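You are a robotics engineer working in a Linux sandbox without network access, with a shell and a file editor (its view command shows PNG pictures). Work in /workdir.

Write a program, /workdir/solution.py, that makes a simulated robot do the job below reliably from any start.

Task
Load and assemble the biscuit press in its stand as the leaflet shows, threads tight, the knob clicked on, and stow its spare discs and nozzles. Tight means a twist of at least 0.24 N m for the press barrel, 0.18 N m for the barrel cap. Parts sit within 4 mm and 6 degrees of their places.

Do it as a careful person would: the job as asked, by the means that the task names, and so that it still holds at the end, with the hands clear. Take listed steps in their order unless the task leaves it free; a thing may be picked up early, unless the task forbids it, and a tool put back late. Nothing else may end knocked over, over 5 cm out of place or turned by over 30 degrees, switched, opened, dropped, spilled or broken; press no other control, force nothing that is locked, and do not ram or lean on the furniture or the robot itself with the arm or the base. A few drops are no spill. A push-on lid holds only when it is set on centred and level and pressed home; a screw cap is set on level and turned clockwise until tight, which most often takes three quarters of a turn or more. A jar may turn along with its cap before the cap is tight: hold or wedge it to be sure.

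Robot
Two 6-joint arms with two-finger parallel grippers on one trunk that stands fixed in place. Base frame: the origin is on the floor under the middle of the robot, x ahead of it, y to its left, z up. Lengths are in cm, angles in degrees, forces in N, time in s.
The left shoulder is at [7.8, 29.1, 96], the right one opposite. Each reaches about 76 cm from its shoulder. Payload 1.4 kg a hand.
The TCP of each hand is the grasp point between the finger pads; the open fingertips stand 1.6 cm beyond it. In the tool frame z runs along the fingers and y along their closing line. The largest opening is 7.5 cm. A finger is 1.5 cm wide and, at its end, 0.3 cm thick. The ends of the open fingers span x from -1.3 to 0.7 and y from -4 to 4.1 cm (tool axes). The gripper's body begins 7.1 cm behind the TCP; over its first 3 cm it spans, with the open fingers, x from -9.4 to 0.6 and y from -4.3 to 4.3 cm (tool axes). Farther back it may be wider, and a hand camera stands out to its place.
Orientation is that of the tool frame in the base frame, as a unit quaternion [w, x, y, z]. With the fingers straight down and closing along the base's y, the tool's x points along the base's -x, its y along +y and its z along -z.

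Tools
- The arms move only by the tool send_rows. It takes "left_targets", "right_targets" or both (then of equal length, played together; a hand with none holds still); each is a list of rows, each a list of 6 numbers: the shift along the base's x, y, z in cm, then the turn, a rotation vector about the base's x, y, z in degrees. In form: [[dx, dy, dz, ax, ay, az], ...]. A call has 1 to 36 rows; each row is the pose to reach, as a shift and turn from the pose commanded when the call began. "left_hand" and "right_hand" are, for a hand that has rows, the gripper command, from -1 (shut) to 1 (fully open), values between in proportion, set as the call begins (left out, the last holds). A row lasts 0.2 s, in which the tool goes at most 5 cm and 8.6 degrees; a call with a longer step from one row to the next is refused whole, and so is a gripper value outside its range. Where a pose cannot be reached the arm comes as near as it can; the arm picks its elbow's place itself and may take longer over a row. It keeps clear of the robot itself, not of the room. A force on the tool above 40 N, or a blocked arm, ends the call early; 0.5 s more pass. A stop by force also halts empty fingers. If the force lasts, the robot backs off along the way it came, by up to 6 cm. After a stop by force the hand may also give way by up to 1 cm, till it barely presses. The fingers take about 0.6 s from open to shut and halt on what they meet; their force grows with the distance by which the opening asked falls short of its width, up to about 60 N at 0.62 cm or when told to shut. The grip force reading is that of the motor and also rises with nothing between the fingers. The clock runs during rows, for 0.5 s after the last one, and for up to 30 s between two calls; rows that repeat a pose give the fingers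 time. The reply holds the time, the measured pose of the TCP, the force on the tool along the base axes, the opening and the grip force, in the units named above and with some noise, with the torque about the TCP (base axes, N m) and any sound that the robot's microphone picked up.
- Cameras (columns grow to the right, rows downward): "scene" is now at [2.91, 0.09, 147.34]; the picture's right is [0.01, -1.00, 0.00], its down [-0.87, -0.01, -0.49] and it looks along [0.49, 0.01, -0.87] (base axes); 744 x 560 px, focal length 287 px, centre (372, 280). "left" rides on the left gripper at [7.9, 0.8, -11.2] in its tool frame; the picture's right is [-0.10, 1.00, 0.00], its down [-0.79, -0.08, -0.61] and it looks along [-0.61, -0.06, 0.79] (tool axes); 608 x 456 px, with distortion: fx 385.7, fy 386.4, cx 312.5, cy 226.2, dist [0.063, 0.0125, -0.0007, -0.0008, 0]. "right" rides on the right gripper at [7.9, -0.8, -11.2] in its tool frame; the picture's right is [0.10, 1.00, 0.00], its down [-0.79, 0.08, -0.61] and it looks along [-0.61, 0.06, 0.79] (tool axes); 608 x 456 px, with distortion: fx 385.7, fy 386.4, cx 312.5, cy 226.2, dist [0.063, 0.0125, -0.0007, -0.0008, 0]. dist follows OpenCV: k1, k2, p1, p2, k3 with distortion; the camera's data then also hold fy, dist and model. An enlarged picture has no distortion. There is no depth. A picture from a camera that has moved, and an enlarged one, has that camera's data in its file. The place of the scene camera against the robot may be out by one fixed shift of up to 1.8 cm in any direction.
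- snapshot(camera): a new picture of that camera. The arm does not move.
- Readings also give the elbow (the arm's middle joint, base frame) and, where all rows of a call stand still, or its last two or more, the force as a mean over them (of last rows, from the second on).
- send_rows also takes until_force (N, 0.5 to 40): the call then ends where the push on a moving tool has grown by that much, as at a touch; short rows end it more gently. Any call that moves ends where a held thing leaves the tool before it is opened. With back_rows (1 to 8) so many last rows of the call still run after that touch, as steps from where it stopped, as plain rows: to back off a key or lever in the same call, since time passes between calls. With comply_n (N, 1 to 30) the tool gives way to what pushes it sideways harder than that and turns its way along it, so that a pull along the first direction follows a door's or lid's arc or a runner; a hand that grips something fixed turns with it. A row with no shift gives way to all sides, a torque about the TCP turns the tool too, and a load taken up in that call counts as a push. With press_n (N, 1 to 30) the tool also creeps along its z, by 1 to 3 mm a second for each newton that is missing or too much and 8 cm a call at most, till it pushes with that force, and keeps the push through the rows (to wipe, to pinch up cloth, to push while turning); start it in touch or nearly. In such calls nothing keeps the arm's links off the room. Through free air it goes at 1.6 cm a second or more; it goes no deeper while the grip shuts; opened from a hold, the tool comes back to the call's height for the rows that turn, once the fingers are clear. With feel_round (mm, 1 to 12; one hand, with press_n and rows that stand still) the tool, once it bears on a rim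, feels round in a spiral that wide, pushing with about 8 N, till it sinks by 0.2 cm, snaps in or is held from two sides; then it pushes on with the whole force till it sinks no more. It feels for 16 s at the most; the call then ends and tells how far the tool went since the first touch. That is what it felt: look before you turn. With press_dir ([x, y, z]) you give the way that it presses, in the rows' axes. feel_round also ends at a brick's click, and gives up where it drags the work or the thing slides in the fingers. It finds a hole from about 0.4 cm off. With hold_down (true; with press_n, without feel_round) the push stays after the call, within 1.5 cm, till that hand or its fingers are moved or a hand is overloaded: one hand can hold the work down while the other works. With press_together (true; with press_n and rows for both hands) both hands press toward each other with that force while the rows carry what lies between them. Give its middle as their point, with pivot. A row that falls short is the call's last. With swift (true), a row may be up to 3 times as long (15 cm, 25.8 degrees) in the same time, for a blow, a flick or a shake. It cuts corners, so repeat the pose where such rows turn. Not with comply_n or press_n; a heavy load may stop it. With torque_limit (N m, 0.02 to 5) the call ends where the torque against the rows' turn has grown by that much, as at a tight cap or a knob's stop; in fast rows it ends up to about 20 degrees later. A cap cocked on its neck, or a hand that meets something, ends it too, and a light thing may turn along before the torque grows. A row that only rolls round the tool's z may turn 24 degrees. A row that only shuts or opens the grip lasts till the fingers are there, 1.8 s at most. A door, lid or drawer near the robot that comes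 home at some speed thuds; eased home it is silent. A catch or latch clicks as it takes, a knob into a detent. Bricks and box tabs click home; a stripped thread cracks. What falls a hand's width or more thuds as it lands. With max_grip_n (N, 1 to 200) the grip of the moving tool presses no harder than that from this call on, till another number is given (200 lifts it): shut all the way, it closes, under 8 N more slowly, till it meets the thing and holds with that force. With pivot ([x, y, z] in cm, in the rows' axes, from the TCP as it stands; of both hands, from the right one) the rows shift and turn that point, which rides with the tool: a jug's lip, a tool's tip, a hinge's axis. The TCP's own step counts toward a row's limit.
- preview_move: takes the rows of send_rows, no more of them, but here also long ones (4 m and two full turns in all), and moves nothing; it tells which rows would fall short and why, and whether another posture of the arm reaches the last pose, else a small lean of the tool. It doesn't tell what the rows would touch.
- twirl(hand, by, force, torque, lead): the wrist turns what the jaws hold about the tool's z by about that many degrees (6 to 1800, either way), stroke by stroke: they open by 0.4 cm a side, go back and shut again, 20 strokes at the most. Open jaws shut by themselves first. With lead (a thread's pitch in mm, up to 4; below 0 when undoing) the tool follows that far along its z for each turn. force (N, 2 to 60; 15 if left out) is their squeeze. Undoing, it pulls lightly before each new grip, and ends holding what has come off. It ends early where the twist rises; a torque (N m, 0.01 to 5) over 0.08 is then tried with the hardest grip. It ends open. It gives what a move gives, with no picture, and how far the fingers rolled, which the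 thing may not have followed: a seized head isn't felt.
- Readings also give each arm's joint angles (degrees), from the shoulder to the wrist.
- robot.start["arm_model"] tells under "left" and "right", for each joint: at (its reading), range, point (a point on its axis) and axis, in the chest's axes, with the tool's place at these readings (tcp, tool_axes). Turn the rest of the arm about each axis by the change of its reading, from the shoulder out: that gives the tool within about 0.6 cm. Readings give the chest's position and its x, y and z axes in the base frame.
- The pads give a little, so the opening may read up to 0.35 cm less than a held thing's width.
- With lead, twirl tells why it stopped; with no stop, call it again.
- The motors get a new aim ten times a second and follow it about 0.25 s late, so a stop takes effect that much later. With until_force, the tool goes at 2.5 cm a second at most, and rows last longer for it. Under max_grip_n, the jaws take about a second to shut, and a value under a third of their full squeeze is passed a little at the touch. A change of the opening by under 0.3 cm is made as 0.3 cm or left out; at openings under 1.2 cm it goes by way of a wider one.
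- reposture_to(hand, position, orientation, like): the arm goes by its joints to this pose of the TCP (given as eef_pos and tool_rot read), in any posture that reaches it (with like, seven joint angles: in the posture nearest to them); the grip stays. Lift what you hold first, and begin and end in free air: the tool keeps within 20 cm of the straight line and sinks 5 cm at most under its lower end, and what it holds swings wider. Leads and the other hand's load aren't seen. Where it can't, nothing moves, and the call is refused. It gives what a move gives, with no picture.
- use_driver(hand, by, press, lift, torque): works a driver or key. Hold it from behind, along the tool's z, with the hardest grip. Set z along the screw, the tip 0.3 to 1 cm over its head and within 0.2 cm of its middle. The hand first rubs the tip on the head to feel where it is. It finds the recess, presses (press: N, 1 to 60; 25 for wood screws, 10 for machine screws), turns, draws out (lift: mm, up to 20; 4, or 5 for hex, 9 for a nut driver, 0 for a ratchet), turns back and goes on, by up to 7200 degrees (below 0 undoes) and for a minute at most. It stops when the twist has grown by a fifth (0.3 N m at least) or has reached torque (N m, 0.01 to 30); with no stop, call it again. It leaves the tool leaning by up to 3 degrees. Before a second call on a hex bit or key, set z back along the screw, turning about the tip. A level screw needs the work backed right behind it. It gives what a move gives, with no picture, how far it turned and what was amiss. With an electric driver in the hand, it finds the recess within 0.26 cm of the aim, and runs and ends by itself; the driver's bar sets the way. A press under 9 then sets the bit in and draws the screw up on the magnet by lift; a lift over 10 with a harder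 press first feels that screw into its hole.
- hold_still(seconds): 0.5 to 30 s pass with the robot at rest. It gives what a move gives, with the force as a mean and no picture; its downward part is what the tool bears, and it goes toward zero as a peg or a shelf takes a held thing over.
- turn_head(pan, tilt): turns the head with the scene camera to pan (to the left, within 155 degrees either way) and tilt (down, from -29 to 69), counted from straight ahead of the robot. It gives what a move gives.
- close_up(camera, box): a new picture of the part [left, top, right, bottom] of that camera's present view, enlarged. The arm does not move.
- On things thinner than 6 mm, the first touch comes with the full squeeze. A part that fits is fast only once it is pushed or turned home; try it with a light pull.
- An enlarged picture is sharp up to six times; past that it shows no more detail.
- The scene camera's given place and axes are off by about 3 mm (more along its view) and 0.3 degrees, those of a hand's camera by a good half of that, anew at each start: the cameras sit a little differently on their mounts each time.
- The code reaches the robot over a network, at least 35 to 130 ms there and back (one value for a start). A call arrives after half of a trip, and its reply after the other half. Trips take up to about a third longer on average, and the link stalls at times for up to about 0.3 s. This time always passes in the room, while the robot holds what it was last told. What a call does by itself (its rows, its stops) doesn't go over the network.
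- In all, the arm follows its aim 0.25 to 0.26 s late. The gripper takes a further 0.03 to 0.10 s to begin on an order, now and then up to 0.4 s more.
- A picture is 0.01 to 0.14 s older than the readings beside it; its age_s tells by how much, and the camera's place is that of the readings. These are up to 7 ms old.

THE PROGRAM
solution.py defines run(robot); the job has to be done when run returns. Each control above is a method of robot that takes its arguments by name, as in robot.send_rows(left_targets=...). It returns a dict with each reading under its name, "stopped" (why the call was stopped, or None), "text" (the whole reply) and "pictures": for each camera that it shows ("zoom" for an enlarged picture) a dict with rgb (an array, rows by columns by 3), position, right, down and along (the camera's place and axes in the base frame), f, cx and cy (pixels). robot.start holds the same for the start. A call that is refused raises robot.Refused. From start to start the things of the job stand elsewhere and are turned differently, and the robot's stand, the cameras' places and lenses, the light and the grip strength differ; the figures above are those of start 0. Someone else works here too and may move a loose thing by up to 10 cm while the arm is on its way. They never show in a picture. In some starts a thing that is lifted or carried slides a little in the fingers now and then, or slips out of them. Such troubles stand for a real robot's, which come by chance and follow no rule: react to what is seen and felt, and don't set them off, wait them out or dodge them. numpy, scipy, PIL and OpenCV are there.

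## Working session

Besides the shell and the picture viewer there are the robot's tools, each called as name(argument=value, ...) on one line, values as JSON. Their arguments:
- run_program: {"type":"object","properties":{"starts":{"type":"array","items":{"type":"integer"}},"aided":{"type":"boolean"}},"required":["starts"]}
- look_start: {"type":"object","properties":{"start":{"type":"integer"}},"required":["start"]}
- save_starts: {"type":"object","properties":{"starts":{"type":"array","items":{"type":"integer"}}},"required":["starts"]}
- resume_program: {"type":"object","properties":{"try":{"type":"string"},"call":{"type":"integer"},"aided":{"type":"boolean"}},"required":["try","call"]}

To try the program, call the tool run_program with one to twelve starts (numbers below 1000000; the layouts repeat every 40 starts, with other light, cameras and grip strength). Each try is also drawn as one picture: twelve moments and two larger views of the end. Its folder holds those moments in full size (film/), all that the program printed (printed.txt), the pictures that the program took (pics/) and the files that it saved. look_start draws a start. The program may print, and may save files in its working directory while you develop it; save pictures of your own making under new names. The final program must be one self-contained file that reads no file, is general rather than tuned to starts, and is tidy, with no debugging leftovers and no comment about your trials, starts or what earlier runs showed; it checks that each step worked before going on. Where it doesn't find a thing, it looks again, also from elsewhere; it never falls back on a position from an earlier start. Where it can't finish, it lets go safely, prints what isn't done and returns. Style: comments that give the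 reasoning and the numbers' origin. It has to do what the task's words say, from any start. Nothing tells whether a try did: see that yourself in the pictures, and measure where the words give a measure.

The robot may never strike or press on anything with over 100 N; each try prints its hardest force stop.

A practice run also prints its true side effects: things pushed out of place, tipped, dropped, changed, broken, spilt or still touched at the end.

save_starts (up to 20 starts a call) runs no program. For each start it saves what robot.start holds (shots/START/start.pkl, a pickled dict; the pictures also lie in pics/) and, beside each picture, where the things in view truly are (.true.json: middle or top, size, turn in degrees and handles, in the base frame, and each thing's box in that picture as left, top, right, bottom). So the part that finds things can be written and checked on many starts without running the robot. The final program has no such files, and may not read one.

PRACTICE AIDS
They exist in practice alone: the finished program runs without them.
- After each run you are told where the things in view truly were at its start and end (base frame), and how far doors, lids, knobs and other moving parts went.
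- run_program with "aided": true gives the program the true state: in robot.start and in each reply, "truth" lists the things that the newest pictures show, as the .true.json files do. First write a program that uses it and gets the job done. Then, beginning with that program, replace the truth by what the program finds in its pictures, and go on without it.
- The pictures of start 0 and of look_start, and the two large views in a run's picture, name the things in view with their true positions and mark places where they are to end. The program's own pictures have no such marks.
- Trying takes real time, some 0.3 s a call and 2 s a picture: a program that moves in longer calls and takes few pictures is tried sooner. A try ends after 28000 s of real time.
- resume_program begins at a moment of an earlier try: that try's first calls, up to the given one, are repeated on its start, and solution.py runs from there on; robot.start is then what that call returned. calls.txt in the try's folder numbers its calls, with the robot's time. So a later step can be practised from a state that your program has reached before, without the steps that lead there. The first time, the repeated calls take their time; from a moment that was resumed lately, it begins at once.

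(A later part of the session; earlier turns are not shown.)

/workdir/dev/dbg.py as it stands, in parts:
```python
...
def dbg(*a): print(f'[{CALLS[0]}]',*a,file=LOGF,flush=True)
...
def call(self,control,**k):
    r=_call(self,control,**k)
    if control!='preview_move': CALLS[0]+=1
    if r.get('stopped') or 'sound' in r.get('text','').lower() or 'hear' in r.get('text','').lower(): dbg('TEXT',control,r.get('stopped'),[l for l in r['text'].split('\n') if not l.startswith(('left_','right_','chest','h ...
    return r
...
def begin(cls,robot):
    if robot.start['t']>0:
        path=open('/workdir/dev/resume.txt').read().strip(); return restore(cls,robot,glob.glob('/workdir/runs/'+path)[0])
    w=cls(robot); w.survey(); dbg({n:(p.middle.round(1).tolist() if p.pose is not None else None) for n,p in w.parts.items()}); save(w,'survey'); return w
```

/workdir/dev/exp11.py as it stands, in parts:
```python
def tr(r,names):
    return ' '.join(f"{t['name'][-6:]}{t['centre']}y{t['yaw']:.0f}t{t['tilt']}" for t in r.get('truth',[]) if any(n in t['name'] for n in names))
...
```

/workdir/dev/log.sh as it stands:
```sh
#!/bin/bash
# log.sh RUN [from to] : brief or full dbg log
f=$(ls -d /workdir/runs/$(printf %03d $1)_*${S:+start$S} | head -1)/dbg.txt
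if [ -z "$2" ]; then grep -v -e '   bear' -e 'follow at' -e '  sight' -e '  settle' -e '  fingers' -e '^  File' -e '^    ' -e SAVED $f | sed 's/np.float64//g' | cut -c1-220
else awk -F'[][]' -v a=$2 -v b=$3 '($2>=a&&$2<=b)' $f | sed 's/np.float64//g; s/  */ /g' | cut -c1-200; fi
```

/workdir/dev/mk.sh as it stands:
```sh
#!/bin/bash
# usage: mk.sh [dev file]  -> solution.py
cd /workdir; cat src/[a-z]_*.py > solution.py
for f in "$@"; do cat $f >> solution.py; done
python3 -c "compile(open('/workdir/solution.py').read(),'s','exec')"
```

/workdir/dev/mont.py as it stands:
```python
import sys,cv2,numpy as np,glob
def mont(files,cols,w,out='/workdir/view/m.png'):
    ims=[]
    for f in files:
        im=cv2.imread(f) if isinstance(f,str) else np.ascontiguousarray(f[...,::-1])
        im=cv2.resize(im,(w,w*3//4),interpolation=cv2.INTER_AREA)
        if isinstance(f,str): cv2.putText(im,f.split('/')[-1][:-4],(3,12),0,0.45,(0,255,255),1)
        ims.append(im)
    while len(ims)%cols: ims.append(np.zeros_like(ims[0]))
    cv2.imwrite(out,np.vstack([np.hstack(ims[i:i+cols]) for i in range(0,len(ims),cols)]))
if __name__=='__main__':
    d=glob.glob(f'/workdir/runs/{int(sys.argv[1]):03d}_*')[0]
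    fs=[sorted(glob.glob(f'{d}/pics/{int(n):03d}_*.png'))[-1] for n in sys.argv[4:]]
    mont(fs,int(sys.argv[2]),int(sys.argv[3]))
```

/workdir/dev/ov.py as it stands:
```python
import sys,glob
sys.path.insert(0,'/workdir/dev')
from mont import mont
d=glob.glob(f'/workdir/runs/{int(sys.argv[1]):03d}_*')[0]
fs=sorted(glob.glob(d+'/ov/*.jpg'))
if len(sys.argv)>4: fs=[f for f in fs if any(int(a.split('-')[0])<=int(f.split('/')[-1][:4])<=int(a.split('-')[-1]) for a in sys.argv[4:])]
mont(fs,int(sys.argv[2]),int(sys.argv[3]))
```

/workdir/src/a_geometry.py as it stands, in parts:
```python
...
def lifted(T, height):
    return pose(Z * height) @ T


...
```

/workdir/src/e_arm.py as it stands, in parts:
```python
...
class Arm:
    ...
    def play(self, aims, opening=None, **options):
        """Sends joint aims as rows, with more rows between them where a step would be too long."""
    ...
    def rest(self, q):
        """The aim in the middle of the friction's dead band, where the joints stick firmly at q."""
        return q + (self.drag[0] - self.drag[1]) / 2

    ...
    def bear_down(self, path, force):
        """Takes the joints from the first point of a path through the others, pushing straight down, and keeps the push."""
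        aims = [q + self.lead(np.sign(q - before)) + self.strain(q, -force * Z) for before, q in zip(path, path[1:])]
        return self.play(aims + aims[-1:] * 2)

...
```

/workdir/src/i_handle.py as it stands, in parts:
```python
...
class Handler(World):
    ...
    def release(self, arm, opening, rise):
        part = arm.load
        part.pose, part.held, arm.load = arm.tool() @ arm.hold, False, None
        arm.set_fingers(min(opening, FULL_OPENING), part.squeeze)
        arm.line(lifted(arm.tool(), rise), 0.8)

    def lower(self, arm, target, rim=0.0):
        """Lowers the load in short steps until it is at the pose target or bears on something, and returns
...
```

```bash
cd /workdir; dev/log.sh 26 424 999 | cut -c1-130| grep -v -e 'sight stand'; dev/log.sh 26 | tail -3; python3 dev/ov.py 26 4 400
```

```text
[424] take ('left', (0.7), 'tilt', (8.0)) 0.3s
[426] sight plunger True sc 0.69 seen 26 cam [ 0.02 0.03 -0. 0.01 -0.02 -0.03] body [-0.01 -0.01 0. -0.57 0.26 0.06]
[426] sight_load cap True sc 0.70 seen 27 cam [-0. 0. 0. 0. 0. -0.] body [ 0. -0.01 -0. -0.04 -0.78 0.21]
[427] settle 1 calls, miss [ 0.07 -0.03 -0.11] [ 0.43 0.33 -0.12]
[428] sight plunger False sc 0.00 seen 1 cam [0. 0. 0. 0. 0. 0.] body [0. 0. 0. 0. 0. 0.]
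[428] sight_load cap True sc 0.67 seen 27 cam [ 0. -0. -0. 0. 0. 0.] body [-0. 0.01 0. -0.13 -0.08 0.1 ]
[428] settle 0 calls, miss [ 0.02 0.09 -0.14] [ 0.86 0.28 -0.13]
[429] follow at [44.62 3.58 91.54] miss [ 0.06 -0.05 -0.1 -0.04 -0.09 0. ] F [ 0.6 -0.9 -0.5]
[430] follow at [44.68 3.47 91.2 ] miss [ 0. 0.05 0.05 0.11 -0.08 0. ] F [ 0.8 -0.5 -0.6]
[431] follow at [44.65 3.44 90.72] miss [0.04 0.08 0.19 0.08 0.03 0.1 ] F [ 1.8 -0.8 -1. ]
[432] follow at [44.73 3.47 90.52] miss [-0.03 0.06 -0.06 -0.04 0.27 0.09] F [0.1 0.6 0. ]
[433] follow at [44.7 3.45 90.42] miss [-0.01 0.07 -0.2 0.21 0.01 0. ] F [ 1.5 -1.2 0. ]
[434] follow at [44.67 3.53 89.99] miss [ 0.02 -0. 0.14 0.06 0. 0. ] F [ 0.9 0.3 -0.5]
[435] follow at [44.69 3.51 89.82] miss [-0. 0.02 -0.12 0.08 0.02 0. ] F [ 0.4 0.9 -0.7]
[436] follow at [44.65 3.5 89.54] miss [ 0.03 0.02 -0.02 0.13 -0.07 0. ] F [ 0.6 -0.1 0.5]
[437] follow at [44.6 3.53 89.01] miss [ 0.08 0. 0.25 -0.13 -0.04 0.1 ] F [-0.4 0.3 -0.1]
[438] follow at [44.53 3.75 88.36] miss [ 0.15 -0.21 0.15 -0.26 -0.31 -0.13] F [-1. 2. -0.8]
[439] follow at [44.83 3.46 88.03] miss [-0.13 0.06 -0.17 0.23 0.2 -0.13] F [ 0.1 0.6 -0.1]
[440] follow at [44.67 3.61 87.46] miss [ 0.02 -0.09 0.07 0.02 -0.02 -0.13] F [-3. 1.4 -1.4]
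[441] follow at [44.75 3.43 87.23] miss [-0.06 0.09 -0.27 0.23 0.2 -0.03] F [-0.2 -0.3 -0.5]
[442] follow at [44.68 3.39 86.79] miss [ 0.02 0.13 -0.07 0.3 0.27 0.07] F [ 0.7 -1.2 0. ]
[443] follow at [44.76 3.31 86.68] miss [-0.05 0.2 -0.39 0.43 0.41 0.07] F [ 0.9 -1.6 2.9]
[444] follow at [44.82 3.41 86.65] miss [-0.11 0.11 -0.47 0.36 0.48 -0.03] F [-0.3 -0.1 3. ]
[445] follow at [44.77 3.34 86.65] miss [-0.07 0.17 -0.48 0.36 0.48 0.07] F [-0.4 -0.3 2.4]
[445] lower 0.3784772705922421 0.1s
[446] fingers 6.2 -> 6.28 0.0
[447] turning_range ('left', (7.500000000870506), 180.0) 0.1s
[448] fingers 6.6000000000000005 -> 6.58 0.1
[451] settle 1 calls, miss [ 0.07 0.04 -0.06] [-0.12 0.18 0.35]
[457] settle 4 calls, miss [-0.05 0.03 -0.05] [0.11 0.14 0.1 ]
[458] fingers 0 -> 5.22 43.0
[459] bear 12.0 z 87.63 lag -0.16 F [-3. 2.8 11.5] M [-0.08 -0.21 0.07]
[460] bear 12.0 z 87.62 lag -0.03 F [-1.6 1.5 12.3] M [-0.04 -0.18 0.09]
[461] bear 12.0 z 87.61 lag -0.22 F [-3.1 1.6 12. ] M [ 0.06 -0.04 0.06]
[462] bear 12.0 z 87.55 lag -0.01 F [-4.4 2.1 13.5] M [0.2 0.09 0.05]
[463] bear 12.0 z 87.61 lag -0.53 F [-2.7 1.8 11.7] M [0.26 0.15 0.1 ]
[464] bear 12.0 z 87.58 lag -0.46 F [-2.4 1.6 12.1] M [0.22 0.08 0.11]
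[465] bear 12.0 z 87.59 lag -0.43 F [-1.6 0.5 13.7] M [0.32 0.04 0.06]
[466] bear 12.0 z 87.57 lag -0.45 F [-2.8 1.4 11.9] M [ 0.24 -0.05 0.1 ]
[467] bear 12.0 z 87.59 lag -0.25 F [-4. 2.4 11.9] M [ 0.2 -0.09 0.08]
[468] bear 12.0 z 87.76 lag -0.13 F [ 1. -1.8 8.6] M [ 0.15 -0.18 0.06]
[469] bear 12.0 z 87.71 lag 0.07 F [ 0.1 -2.6 8.8] M [ 0.16 -0.2 0.08]
[470] bear 12.0 z 87.78 lag -0.16 F [ 3.5 -3.9 10.3] M [ 0.15 -0.18 0.1 ]
[471] bear 12.0 z 87.74 lag -0.03 F [ 1.5 -2.8 8.8] M [ 0.13 -0.19 0.07]
[472] bear 12.0 z 87.75 lag -0.27 F [ 2.6 -2.4 9.9] M [ 0.08 -0.26 0.08]
[473] bear 12.0 z 87.78 lag 0.11 F [ 1.6 -1.8 8.4] M [ 0.03 -0.24 0.1 ]
[474] bear 12.0 z 87.73 lag -0.2 F [ 1.8 -2.8 8.3] M [ 0. -0.29 0.07]
[475] bear 12.0 z 87.77 lag -0.19 F [ 2.5 -3.8 9.7] M [ 0.01 -0.23 0.07]
[476] bear 12.0 z 87.68 lag -0.08 F [ 3.4 -2.8 9.4] M [ 0.11 -0.15 0.09]
[476] stroke (180.0, False) 0.1s
[478] fingers 6.6000000000000005 -> 6.62 0.1
[485] settle 4 calls, miss [ 0.06 0. -0.09] [ 0.16 -0.2 0.17]
[486] fingers 0 -> 5.22 43.7
[487] bear 12.0 z 87.6 lag -0.12 F [-2. 1. 12.6] M [0.26 0.14 0.09]
[488] bear 12.0 z 87.58 lag -0.39 F [-1.5 2.1 12.4] M [ 0.01 -0.02 0.07]
[489] bear 12.0 z 87.62 lag 0.13 F [-4.2 2.6 12.7] M [ 0.12 -0.06 0.09]
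[490] bear 12.0 z 87.54 lag -0.16 F [-4.3 2.9 13.4] M [ 0.15 -0.04 0.07]
[491] bear 12.0 z 87.62 lag -0.27 F [-2.9 0.4 13.5] M [0.29 0.12 0.08]
[492] bear 12.0 z 87.61 lag -0.0 F [-2.8 1.6 12.5] M [ 0.22 -0.06 0.05]
[493] bear 12.0 z 87.55 lag -0.17 F [-1.7 0.8 13.5] M [0.29 0.05 0.06]
[494] bear 12.0 z 87.57 lag -0.19 F [-3.3 1.4 12.5] M [ 0.21 -0.08 0.11]
[495] bear 12.0 z 87.62 lag -0.19 F [-4. 2.8 12.8] M [ 0.17 -0.22 0.1 ]
[496] bear 12.0 z 87.8 lag -0.17 F [ 4.6 -4. 9.9] M [ 0.18 -0.13 0.11]
[497] bear 12.0 z 87.76 lag -0.57 F [ 4.7 -2.8 9.6] M [ 0.21 -0.11 0.1 ]
[498] bear 12.0 z 87.72 lag -0.3 F [ 3.1 -3.6 10.6] M [ 0.18 -0.18 0.07]
[499] bear 12.0 z 87.74 lag -0.38 F [ 3.2 -3.3 10.5] M [ 0.11 -0.25 0.09]
[500] bear 12.0 z 87.75 lag -0.22 F [ 3.8 -4. 9.3] M [ 0.18 -0.18 0.1 ]
[501] bear 12.0 z 87.75 lag -0.15 F [ 1.3 -0.9 8.5] M [ 0.03 -0.29 0.11]
[502] bear 12.0 z 87.74 lag -0.36 F [ 3.9 -3.3 9.7] M [-0.02 -0.33 0.09]
[503] bear 12.0 z 87.71 lag -0.36 F [ 2.7 -2. 9.6] M [-0.01 -0.26 0.11]
[504] bear 12.0 z 87.72 lag -0.25 F [ 1.8 -1.8 8.3] M [-0.01 -0.21 0.07]
[504] stroke (180.0, False) 0.1s
[506] fingers 6.6000000000000005 -> 6.62 0.1
[511] settle 2 calls, miss [0.04 0.02 0.04] [0.04 0. 0.21]
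[512] fingers 0 -> 5.24 44.7
[513] bear 12.0 z 87.4 lag -0.17 F [-2.4 0.8 11.8] M [-0.06 -0.17 0.09]
[514] bear 12.0 z 87.43 lag -0.24 F [-2.9 2.2 11.6] M [-0.05 -0.2 0.06]
[515] bear 12.0 z 87.36 lag -0.22 F [-4.2 4.1 12.6] M [-0.05 -0.14 0.08]
[516] bear 12.0 z 87.39 lag -0.31 F [-4.2 1.7 11.7] M [ 0.14 -0.02 0.07]
[517] bear 12.0 z 87.42 lag -0.22 F [-3.8 1.5 12.2] M [ 0.14 -0.02 0.1 ]
[518] bear 12.0 z 87.45 lag -0.35 F [-3.1 1.5 12.4] M [ 0.26 -0.05 0.09]
[519] bear 12.0 z 87.4 lag -0.51 F [-3.3 1.3 11.6] M [0.3 0.01 0.07]
[520] bear 12.0 z 87.4 lag -0.54 F [-0.9 0.7 13.6] M [ 0.33 -0.02 0.08]
[521] bear 12.0 z 87.39 lag -0.43 F [-4.5 1.7 12.4] M [ 0.19 -0.23 0.09]
[522] bear 12.0 z 87.63 lag -0.42 F [ 5. -4.4 9.4] M [ 0.16 -0.13 0.07]
[523] bear 12.0 z 87.62 lag -0.82 F [ 4.3 -3.9 9.7] M [ 0.18 -0.18 0.1 ]
[524] bear 12.0 z 87.59 lag -0.45 F [ 2.6 -2.9 8.5] M [ 0.13 -0.16 0.1 ]
[525] bear 12.0 z 87.58 lag -0.43 F [ 2.8 -2.7 9.5] M [ 0.13 -0.26 0.12]
[526] bear 12.0 z 87.57 lag -0.27 F [ 3.4 -3.2 9.3] M [ 0.12 -0.21 0.1 ]
[527] bear 12.0 z 87.59 lag -0.5 F [ 3.1 -4. 9.3] M [ 0.07 -0.25 0.09]
[528] bear 12.0 z 87.57 lag -0.31 F [ 2.3 -2.1 8.6] M [ 0.06 -0.28 0.09]
[529] bear 12.0 z 87.5 lag -0.51 F [ 0.3 -0.9 7.4] M [-0.02 -0.3 0.07]
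[530] bear 12.0 z 87.55 lag -0.31 F [ 0.8 -1. 6.3] M [ 0.02 -0.27 0.11]
[530] stroke (180.0, False) 0.1s
[532] fingers 6.6000000000000005 -> 6.62 0.1
[537] settle 2 calls, miss [ 0.04 -0.04 -0. ] [-0.35 -0.24 -0.09]
[538] fingers 0 -> 5.22 43.6
[539] bear 12.0 z 87.55 lag -0.68 F [-2.2 1.3 12.1] M [0.3 0.16 0.04]
[540] bear 12.0 z 87.5 lag -0.55 F [-2.5 1.1 12.5] M [0.33 0.19 0.05]
[541] bear 12.0 z 87.48 lag -0.32 F [-2.4 1.5 12.2] M [0.3 0.17 0.1 ]
[542] bear 12.0 z 87.46 lag -0.21 F [-2.6 0.2 12.9] M [0.35 0.06 0.1 ]
[543] bear 12.0 z 87.53 lag -0.21 F [-3.1 1. 11.8] M [0.35 0.02 0.06]
[544] bear 12.0 z 87.51 lag -0.44 F [-2.3 0.2 11.7] M [ 0.34 -0.03 0.09]
[545] bear 12.0 z 87.53 lag -0.31 F [-1.7 0.7 13.1] M [ 0.35 -0.06 0.1 ]
[546] bear 12.0 z 87.54 lag -0.13 F [-4.3 1.8 12.4] M [ 0.33 -0.13 0.11]
[547] bear 12.0 z 87.47 lag -0.22 F [-3.1 0.9 12.1] M [ 0.34 -0.12 0.06]
[548] bear 12.0 z 87.67 lag -0.3 F [ 4.5 -4.4 9.9] M [ 0.17 -0.19 0.1 ]
[549] bear 12.0 z 87.73 lag -0.3 F [ 3.4 -3.9 9.6] M [ 0.18 -0.19 0.07]
[550] bear 12.0 z 87.68 lag -0.43 F [ 3.5 -3.9 9.5] M [ 0.16 -0.19 0.08]
[551] bear 12.0 z 87.64 lag -0.11 F [ 3.1 -3.1 8.8] M [ 0.16 -0.24 0.1 ]
[552] bear 12.0 z 87.68 lag -0.06 F [ 3.9 -3.3 9.4] M [ 0.04 -0.29 0.08]
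[553] bear 12.0 z 87.62 lag -0.29 F [ 2.4 -3. 9.8] M [ 0.08 -0.28 0.11]
[554] bear 12.0 z 87.67 lag -0.5 F [ 2.1 -3.1 8.6] M [ 0.02 -0.33 0.1 ]
[555] bear 12.0 z 87.66 lag -0.31 F [ 2.8 -3. 8.7] M [-0.01 -0.31 0.11]
[556] bear 12.0 z 87.67 lag -0.3 F [ 3. -2.7 9.9] M [ 0.01 -0.28 0.07]
[556] stroke (180.0, False) 0.1s
[558] fingers 6.6000000000000005 -> 6.62 0.2
[565] settle 4 calls, miss [-0.03 -0.03 -0.06] [ 0.18 0.31 -0.02]
[566] fingers 0 -> 5.24 43.1
[567] bear 12.0 z 87.57 lag -0.33 F [-3.7 2.4 13.2] M [-0.05 -0.2 0.11]
[568] bear 12.0 z 87.54 lag -0.29 F [-2.9 2. 13. ] M [-0.04 -0.17 0.1 ]
[569] bear 12.0 z 87.54 lag -0.26 F [-3.5 1.5 11.8] M [-0.03 -0.14 0.06]
[570] bear 12.0 z 87.55 lag -0.25 F [-5.1 3.2 11.8] M [ 0.03 -0.1 0.12]
[571] bear 12.0 z 87.56 lag -0.45 F [-2.3 1.3 11.9] M [0.25 0.17 0.05]
[572] bear 12.0 z 87.49 lag -0.28 F [-4. 2.6 12.5] M [0.35 0.06 0.08]
[573] bear 12.0 z 87.55 lag -0.25 F [-3.9 1.2 12.3] M [ 0.31 -0.02 0.1 ]
[574] bear 12.0 z 87.55 lag -0.17 F [-5.9 2.9 12.6] M [ 0.2 -0.14 0.08]
[575] bear 12.0 z 87.48 lag -0.46 F [-2. 0.1 12.6] M [ 0.29 -0.07 0.08]
[576] bear 12.0 z 87.72 lag -0.35 F [ 3.7 -3.9 9.1] M [ 0.14 -0.11 0.1 ]
[577] bear 12.0 z 87.68 lag -0.35 F [ 4.4 -5.2 10. ] M [ 0.13 -0.13 0.1 ]
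[578] bear 12.0 z 87.68 lag -0.58 F [ 2.2 -1.7 7.7] M [ 0.16 -0.19 0.1 ]
[579] bear 12.0 z 87.67 lag -0.36 F [ 3. -3.3 10.1] M [ 0.16 -0.19 0.1 ]
[580] bear 12.0 z 87.71 lag -0.31 F [ 4.2 -4.1 9.2] M [ 0.15 -0.15 0.12]
[581] bear 12.0 z 87.68 lag -0.34 F [ 2.1 -2.7 9.2] M [ 0.1 -0.25 0.11]
[582] bear 12.0 z 87.66 lag -0.35 F [ 1.5 -2.5 7.1] M [ 0.1 -0.18 0.16]
[583] bear 12.0 z 87.66 lag -0.36 F [ 2.4 -3. 9.2] M [ 0.08 -0.14 0.07]
[584] bear 12.0 z 87.62 lag -0.06 F [ 1.6 -1.4 7.1] M [ 0.13 -0.09 0.09]
[584] stroke (180.0, False) 0.1s
[586] fingers 6.6000000000000005 -> 6.65 0.1
[589] settle 0 calls, miss [-0.01 -0.04 -0.02] [ 0.01 -0.01 -0.18]
[590] fingers 0 -> 5.24 42.4
[591] bear 12.0 z 87.59 lag -0.37 F [-2.5 2.2 11.6] M [ 0.02 -0.13 0.04]
[592] bear 12.0 z 87.6 lag -0.53 F [-2.6 1.1 11.3] M [0.2 0.1 0.07]
[593] bear 12.0 z 87.53 lag -0.1 F [-3.4 2.5 12.4] M [0.34 0.13 0.06]
[594] bear 12.0 z 87.55 lag -0.29 F [-3.6 2.5 12.3] M [0.32 0.09 0.11]
[595] bear 12.0 z 87.52 lag -0.69 F [-2.8 1.4 12.8] M [0.34 0.11 0.1 ]
[596] bear 12.0 z 87.54 lag -0.61 F [-2. 1. 12.] M [0.32 0.03 0.06]
[597] bear 12.0 z 87.6 lag -0.78 F [-2.1 0.7 12.3] M [0.28 0. 0.09]
[598] bear 12.0 z 87.57 lag -0.5 F [-3.6 1.2 10.5] M [ 0.29 -0.14 0.09]
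[599] bear 12.0 z 87.5 lag -0.29 F [-3.1 0.7 12.6] M [ 0.33 -0.13 0.06]
[600] bear 12.0 z 87.72 lag -0.47 F [ 3.7 -3.1 8.5] M [ 0.16 -0.14 0.11]
[601] bear 12.0 z 87.7 lag -0.27 F [ 3.9 -3.2 9.2] M [ 0.19 -0.15 0.09]
[602] bear 12.0 z 87.76 lag -0.3 F [ 1.3 -2.1 8.1] M [ 0.16 -0.2 0.06]
[603] bear 12.0 z 87.74 lag -0.39 F [ 1.3 -2.3 8.5] M [ 0.14 -0.18 0.08]
[604] bear 12.0 z 87.73 lag -0.44 F [ 2.4 -2.6 8.5] M [ 0.11 -0.2 0.13]
[605] bear 12.0 z 87.72 lag -0.27 F [ 2.7 -2.8 8.6] M [ 0.09 -0.26 0.11]
[606] bear 12.0 z 87.68 lag -0.79 F [ 0.5 -0.3 7.8] M [ 0.09 -0.27 0.16]
[607] bear 12.0 z 87.73 lag -1.6 F [ 3.6 -3.5 9.2] M [ 0.07 -0.2 0.3 ]
[608] bear 12.0 z 87.69 lag -1.79 F [ 1. -1.8 8.8] M [ 0.08 -0.27 0.33]
[609] bear 12.0 z 87.68 lag -1.89 F [ 0.5 -1.7 7.4] M [-0.04 -0.31 0.37]
[610] bear 12.0 z 87.71 lag -1.79 F [ 1. -1.9 7.7] M [ 0.04 -0.2 0.37]
[611] bear 12.0 z 87.71 lag -2.1 F [ 1. -1.3 7.5] M [-0.02 -0.23 0.4 ]
[611] stroke (180.0, False) 0.1s
[613] fingers 6.6000000000000005 -> 6.65 0.0
[622] settle 6 calls, miss [-0.04 0.01 -0.01] [ 0.09 0.18 -0.1 ]
[623] fingers 0 -> 5.27 44.6
[624] bear 12.0 z 87.49 lag -3.84 F [-4.6 1.9 11.7] M [-0.01 -0.19 0.64]
[624] stroke (10.0, True) 0.0s
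[626] fingers 6.6000000000000005 -> 6.55 0.2
[628] sight cap True sc 0.72 seen 27 cam [ 0.02 0.01 -0.01 0. 0.01 -0. ] body [-0.1 -0.09 0.16 -0. -1.3 0.04]
[628] SEAT cap [-5.73 -0.11 12.16] 1.2985863534434734 h roll[43.5, 3.9, 78.5]y67t0 lunger[43.5, 3.8, 85.6]y-126t0 el cap[43.5, 3.8
[628] SAVED cap
[629] fingers 5.6 -> 5.57 0.1
[631] sight knob True sc 0.54 seen 24 cam [ 0.01 0.01 -0.15 -0.04 0.03 0. ] body [-0.23 -0.32 0.01 0.04 -0.02 0.04]
[633] settle 2 calls, miss [-0.11 0.05 0.2 ] [ 0.45 0.52 -0.15]
[635] sight knob True sc 0.51 seen 24 cam [ 0.06 -0.02 0.01 0. 0.06 -0. ] body [-0.15 0.04 -0. -0. -0.06 0.11]
[637] settle 2 calls, miss [0.02 0.05 0.03] [0.09 0.02 0.05]
[638] fingers 0 -> 3.45 24.6
[639] take ('left', (0.4), 'tilt', (8.0)) 0.5s
[641] sight plunger True sc 0.36 seen 17 cam [-0. 0.04 -0. 0.01 0.09 0.02] body [ 0.01 -0.02 0. -0.07 -0.85 0.02]
[641] sight_load knob True sc 0.35 seen 21 cam [-0. 0. -0. 0. -0. 0.] body [-0.01 -0.09 0.04 -1.61 0.35 0.02]
[642] settle 1 calls, miss [0.03 0.05 0.15] [-0.05 -0.07 0.16]
[643] sight plunger False sc 0.00 seen 2 cam [0. 0. 0. 0. 0. 0.] body [0. 0. 0. 0. 0. 0.]
[643] sight_load knob True sc 0.40 seen 21 cam [ 0. 0. -0. 0. -0. -0.] body [-0.03 -0.06 0.04 -1.19 0.57 0.08]
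[645] settle 2 calls, miss [-0.06 -0.08 0.05] [-0.07 -0.01 -0.19]
[645] SAVED aimed knob
[646] follow at [44.48 3.55 91.31] miss [-0.02 0.08 -0.06 0.25 0.02 0.01] F [ 1.5 -1.3 -0.3]
[647] follow at [44.44 3.52 90.94] miss [0.02 0.11 0.04 0.15 0.06 0.1 ] F [ 0.5 -0.4 0.5]
[648] follow at [44.56 3.62 90.71] miss [-0.08 0. -0.1 0.21 0.09 -0.1 ] F [-0.6 0.1 -0.1]
[649] follow at [44.52 3.57 90.55] miss [-0.04 0.06 -0.14 0.18 0.11 0. ] F [ 1.4 -0.1 1.3]
[650] follow at [44.48 3.58 89.98] miss [-0.01 0.04 0.26 0.17 0.09 0. ] F [-0.2 0.1 -1.3]
[650] lower 0.009429616551457798 0.0s
[651] h roll[43.5, 3.9, 78.5]y67t0 lunger[43.5, 3.9, 85.6]y-126t0 el cap[43.5, 3.8, 85.8]y-77t0 r knob[43.5, 3.9, 90.6]y150t3
[651] SAVED lowered knob
[639] take ('left', (0.4), 'tilt', (8.0)) 0.5s
[650] lower 0.009429616551457798 0.0s
[651] h roll[43.5, 3.9, 78.5]y67t0 lunger[43.5, 3.9, 85.6]y-126t0 el cap[43.5, 3.8, 85.8]y-77t0 r knob[43.5, 3.9, 90.6]y150t3
```

View /workdir/view/m.png

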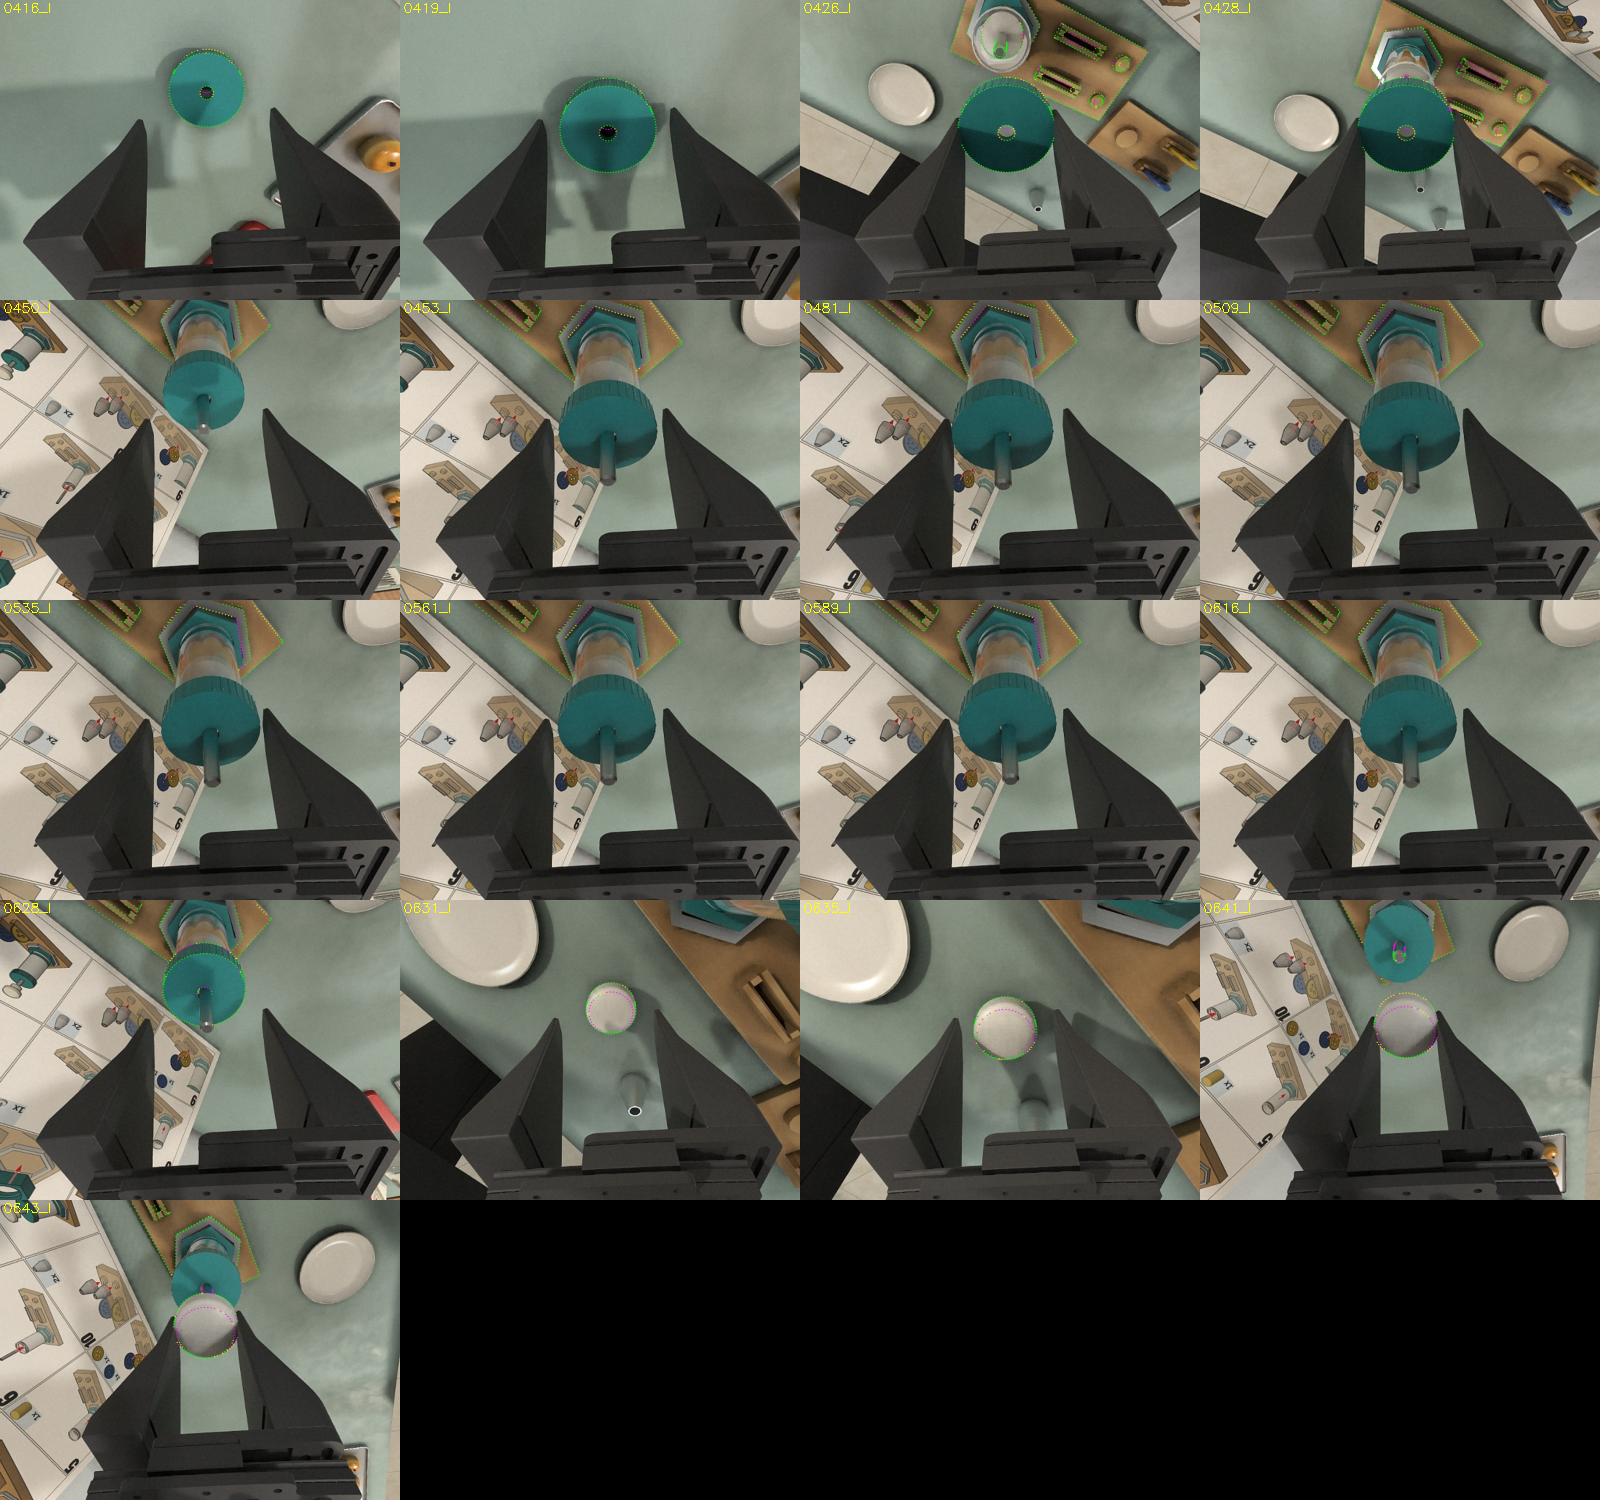

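```bash
cd /workdir && cat > dev/exp13.py <<'E'
def run(robot):
    w=begin(Job,robot); P=w.parts; arm=w.arms[0]
    try:
        dbg(w.lower(arm,lifted(w.target,-1.5),0)); r=w.link.call('snapshot',camera=arm.name); dbg(tr(r,['plunger','roll']))
        q=arm.joints
        for f in (2,4,6,8,10,12,14,16,18,20,24,28):
            r=arm.bear_down([q,q],f); t=r['text']; r=w.link.call('snapshot',camera=arm.name); dbg(tr(r,['plunger','roll']))
            if 'click' in t: break
        arm.play([arm.rest(arm.joints)]*2); w.release(arm,4.6,4); r=w.link.call('snapshot',camera=arm.name); dbg(tr(r,['plunger','roll']))
    except Exception: dbg(traceback.format_exc())
E
echo '026_*/state_651.pkl' > dev/resume.txt; dev/mk.sh dev/dbg.py dev/exp11.py dev/exp13.py
```

```text
(no output)
```

resume_program(try="026_start9", call=651, aided=true)

```text
start 9: the program ran to its end; ended at 1189 s after 34 calls; force stops 0; side effects: press dough broken; picture: runs/027_start9/film.png
truly, at the start (base frame, cm): press stand middle [44.6, -1.9, 74.9], turned -80.0 degrees; six-sided end ring middle [29.5, 21.8, 73.8], turned 70.0 degrees; pattern disc middle [42.0, -18.1, 75.4], turned -87.0 degrees; pattern disc middle [44.4, -25.3, 76.4], turned -87.0 degrees; pattern disc middle [40.1, -25.5, 76.4], turned -87.0 degrees; chilled dough roll middle [29.1, 10.0, 75.9], turned 93.0 degrees; plunger middle [47.8, 24.3, 77.6], turned 13.0 degrees; piping nozzle middle [30.6, -7.6, 74.9], turned -70.0 degrees; piping nozzle middle [25.8, -15.2, 74.9], turned 140.0 degrees; press barrel middle [40.6, 19.6, 75.3], turned 91.0 degrees; barrel cap middle [31.3, 34.1, 73.7], turned 106.0 degrees; plunger knob middle [33.6, 0.5, 74.4], turned -49.0 degrees; saucer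 middle [29.1, 10.0, 73.6], turned 93.0 degrees; drying block middle [42.2, -21.9, 74.4], turned -87.0 degrees; pineapple biscuit middle [33.2, 48.6, 74.5], turned 170.0 degrees; pineapple biscuit middle [27.3, 48.6, 74.5], turned -70.0 degrees
truly, at the end (base frame, cm): press stand middle [44.5, -1.9, 74.9], turned -80.0 degrees; six-sided end ring middle [43.5, 3.8, 76.0], turned -23.0 degrees; pattern disc middle [43.6, 3.9, 75.8], turned 57.0 degrees; pattern disc middle [44.4, -25.3, 76.4], turned -87.0 degrees; pattern disc middle [40.1, -25.5, 76.4], turned -87.0 degrees; chilled dough roll middle [43.5, 3.9, 77.9], turned 67.0 degrees; plunger middle [43.5, 3.8, 84.4], turned -126.0 degrees; piping nozzle middle [30.6, -7.6, 74.9], turned -70.0 degrees; piping nozzle middle [25.8, -15.2, 74.9], turned 140.0 degrees; press barrel middle [43.5, 3.8, 81.0], turned 111.0 degrees; barrel cap middle [43.5, 3.8, 85.8], turned -76.0 degrees; plunger knob middle [43.5, 3.8, 89.3], turned 150.0 degrees; leaflet middle [63.8, -1.4, 86.3], turned -89.0 degrees; saucer middle [29.1, 10.0, 73.6], turned 93.0 degrees; drying block middle [42.2, -21.9, 74.4], turned -87.0 degrees
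```

```bash
cd /workdir; dev/log.sh 27 0 999 | cut -c1-150
```

```text
[652] follow at [44.6 3.47 89.77] miss [-0.11 0.15 -0.1 0.24 0.42 0.1 ] F [ 1.3 -0.7 1.4]
[653] follow at [44.63 3.54 89.55] miss [-0.15 0.07 -0.12 0.41 0.26 -0.09] F [ 1.4 -1.8 1.5]
[654] follow at [44.63 3.39 89.38] miss [-0.14 0.21 -0.14 0.64 0.34 0.02] F [-1.4 1. 1.8]
[655] follow at [44.61 3.36 89.39] miss [-0.13 0.23 -0.37 0.7 0.25 0.02] F [-0.2 -0.2 1.1]
[656] follow at [44.62 3.4 89.29] miss [-0.14 0.2 -0.27 0.61 0.3 0.02] F [ 3.8 -1.8 3.1]
[656] lower 0.41775172812425865 0.0s
[656] 0.41775172812425865
[657] h roll[43.5, 3.9, 78.2]y67t0 lunger[43.5, 3.7, 84.9]y-126t1 r knob[43.5, 3.7, 89.9]y150t2
[658] bear 2 z 91.99 lag 0.0 F [ 3.3 -1.6 4. ] M [0.03 0.04 0. ]
[659] h roll[43.5, 3.9, 78.1]y67t0 lunger[43.5, 3.8, 84.9]y-126t1 r knob[43.5, 3.7, 89.9]y150t2
[660] bear 4 z 91.85 lag 0.0 F [ 3.6 -1.1 5.7] M [ 0.01 0.06 -0.01]
[661] h roll[43.5, 3.9, 78.1]y67t0 lunger[43.5, 3.8, 84.8]y-126t1 r knob[43.4, 3.7, 89.8]y150t2
[662] bear 6 z 91.71 lag 0.0 F [ 2.6 -0.9 5.4] M [-0.05 0. 0.02]
[663] h roll[43.5, 3.9, 78.1]y67t0 lunger[43.5, 3.8, 84.8]y-126t1 r knob[43.4, 3.7, 89.7]y150t1
[664] bear 8 z 91.67 lag 0.0 F [ 2.9 -2. 6. ] M [-0.09 0.05 -0.03]
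[665] h roll[43.5, 3.9, 78.1]y67t0 lunger[43.4, 3.8, 84.7]y-126t1 r knob[43.4, 3.7, 89.7]y150t1
[666] bear 10 z 91.61 lag 0.0 F [0.9 0.1 7.5] M [-0.07 0.06 0.02]
[667] h roll[43.5, 3.9, 78.0]y67t0 lunger[43.4, 3.8, 84.7]y-126t1 r knob[43.4, 3.7, 89.7]y150t1
[668] bear 12 z 91.52 lag 0.0 F [-0.4 -0.4 8. ] M [-0.08 0.08 0.01]
[669] h roll[43.5, 3.9, 78.0]y67t0 lunger[43.4, 3.8, 84.6]y-126t1 r knob[43.4, 3.8, 89.6]y150t1
[670] bear 14 z 91.38 lag 0.0 F [ 0.4 -1.5 8.6] M [-0.06 0.09 0.01]
[671] h roll[43.5, 3.9, 77.9]y67t0 lunger[43.4, 3.8, 84.5]y-126t1 r knob[43.4, 3.8, 89.5]y150t1
[672] bear 16 z 91.2 lag 0.0 F [ 1.1 -1.1 10.5] M [-0.11 0.07 0.01]
[673] h roll[43.5, 3.9, 77.9]y67t0 lunger[43.5, 3.9, 84.4]y-126t0 r knob[43.4, 3.9, 89.3]y150t1
[674] bear 18 z 90.77 lag 0.1 F [-1.3 -0.1 10.8] M [-0.13 0.07 0.05]
[675] h roll[43.5, 3.9, 77.7]y67t0 lunger[43.5, 3.9, 84.0]y-126t0 r knob[43.4, 3.9, 89.0]y150t1
[676] bear 20 z 90.59 lag 0.1 F [ 0.9 -0.1 13.1] M [-0.1 0.05 0. ]
[677] h roll[43.5, 3.9, 77.6]y67t0 lunger[43.5, 3.9, 83.9]y-126t0 r knob[43.4, 3.9, 88.8]y150t1
[678] bear 24 z 90.23 lag 0.0 F [ 1.6 -0.8 16.3] M [-0.06 0.05 0.02]
[679] h roll[43.5, 3.9, 77.5]y67t0 lunger[43.5, 3.9, 83.6]y-126t0 r knob[43.4, 3.9, 88.5]y150t0
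[680] TEXT send_rows None ["left joints allow a turn about the tool's z of: [230.0, -10.0]", 'heard: snap']
[680] bear 28 z 90.46 lag 0.0 F [ 0.3 1.7 24.9] M [-0.04 0. 0.03]
[681] h roll[43.5, 3.9, 77.8]y67t0 lunger[43.5, 3.8, 84.3]y-126t0 r knob[43.6, 3.8, 89.2]y150t0
[683] fingers 4.6 -> 4.55 0.1
[685] h roll[43.5, 3.9, 77.9]y67t0 lunger[43.5, 3.8, 84.4]y-126t0 r knob[43.5, 3.8, 89.3]y150t0
```

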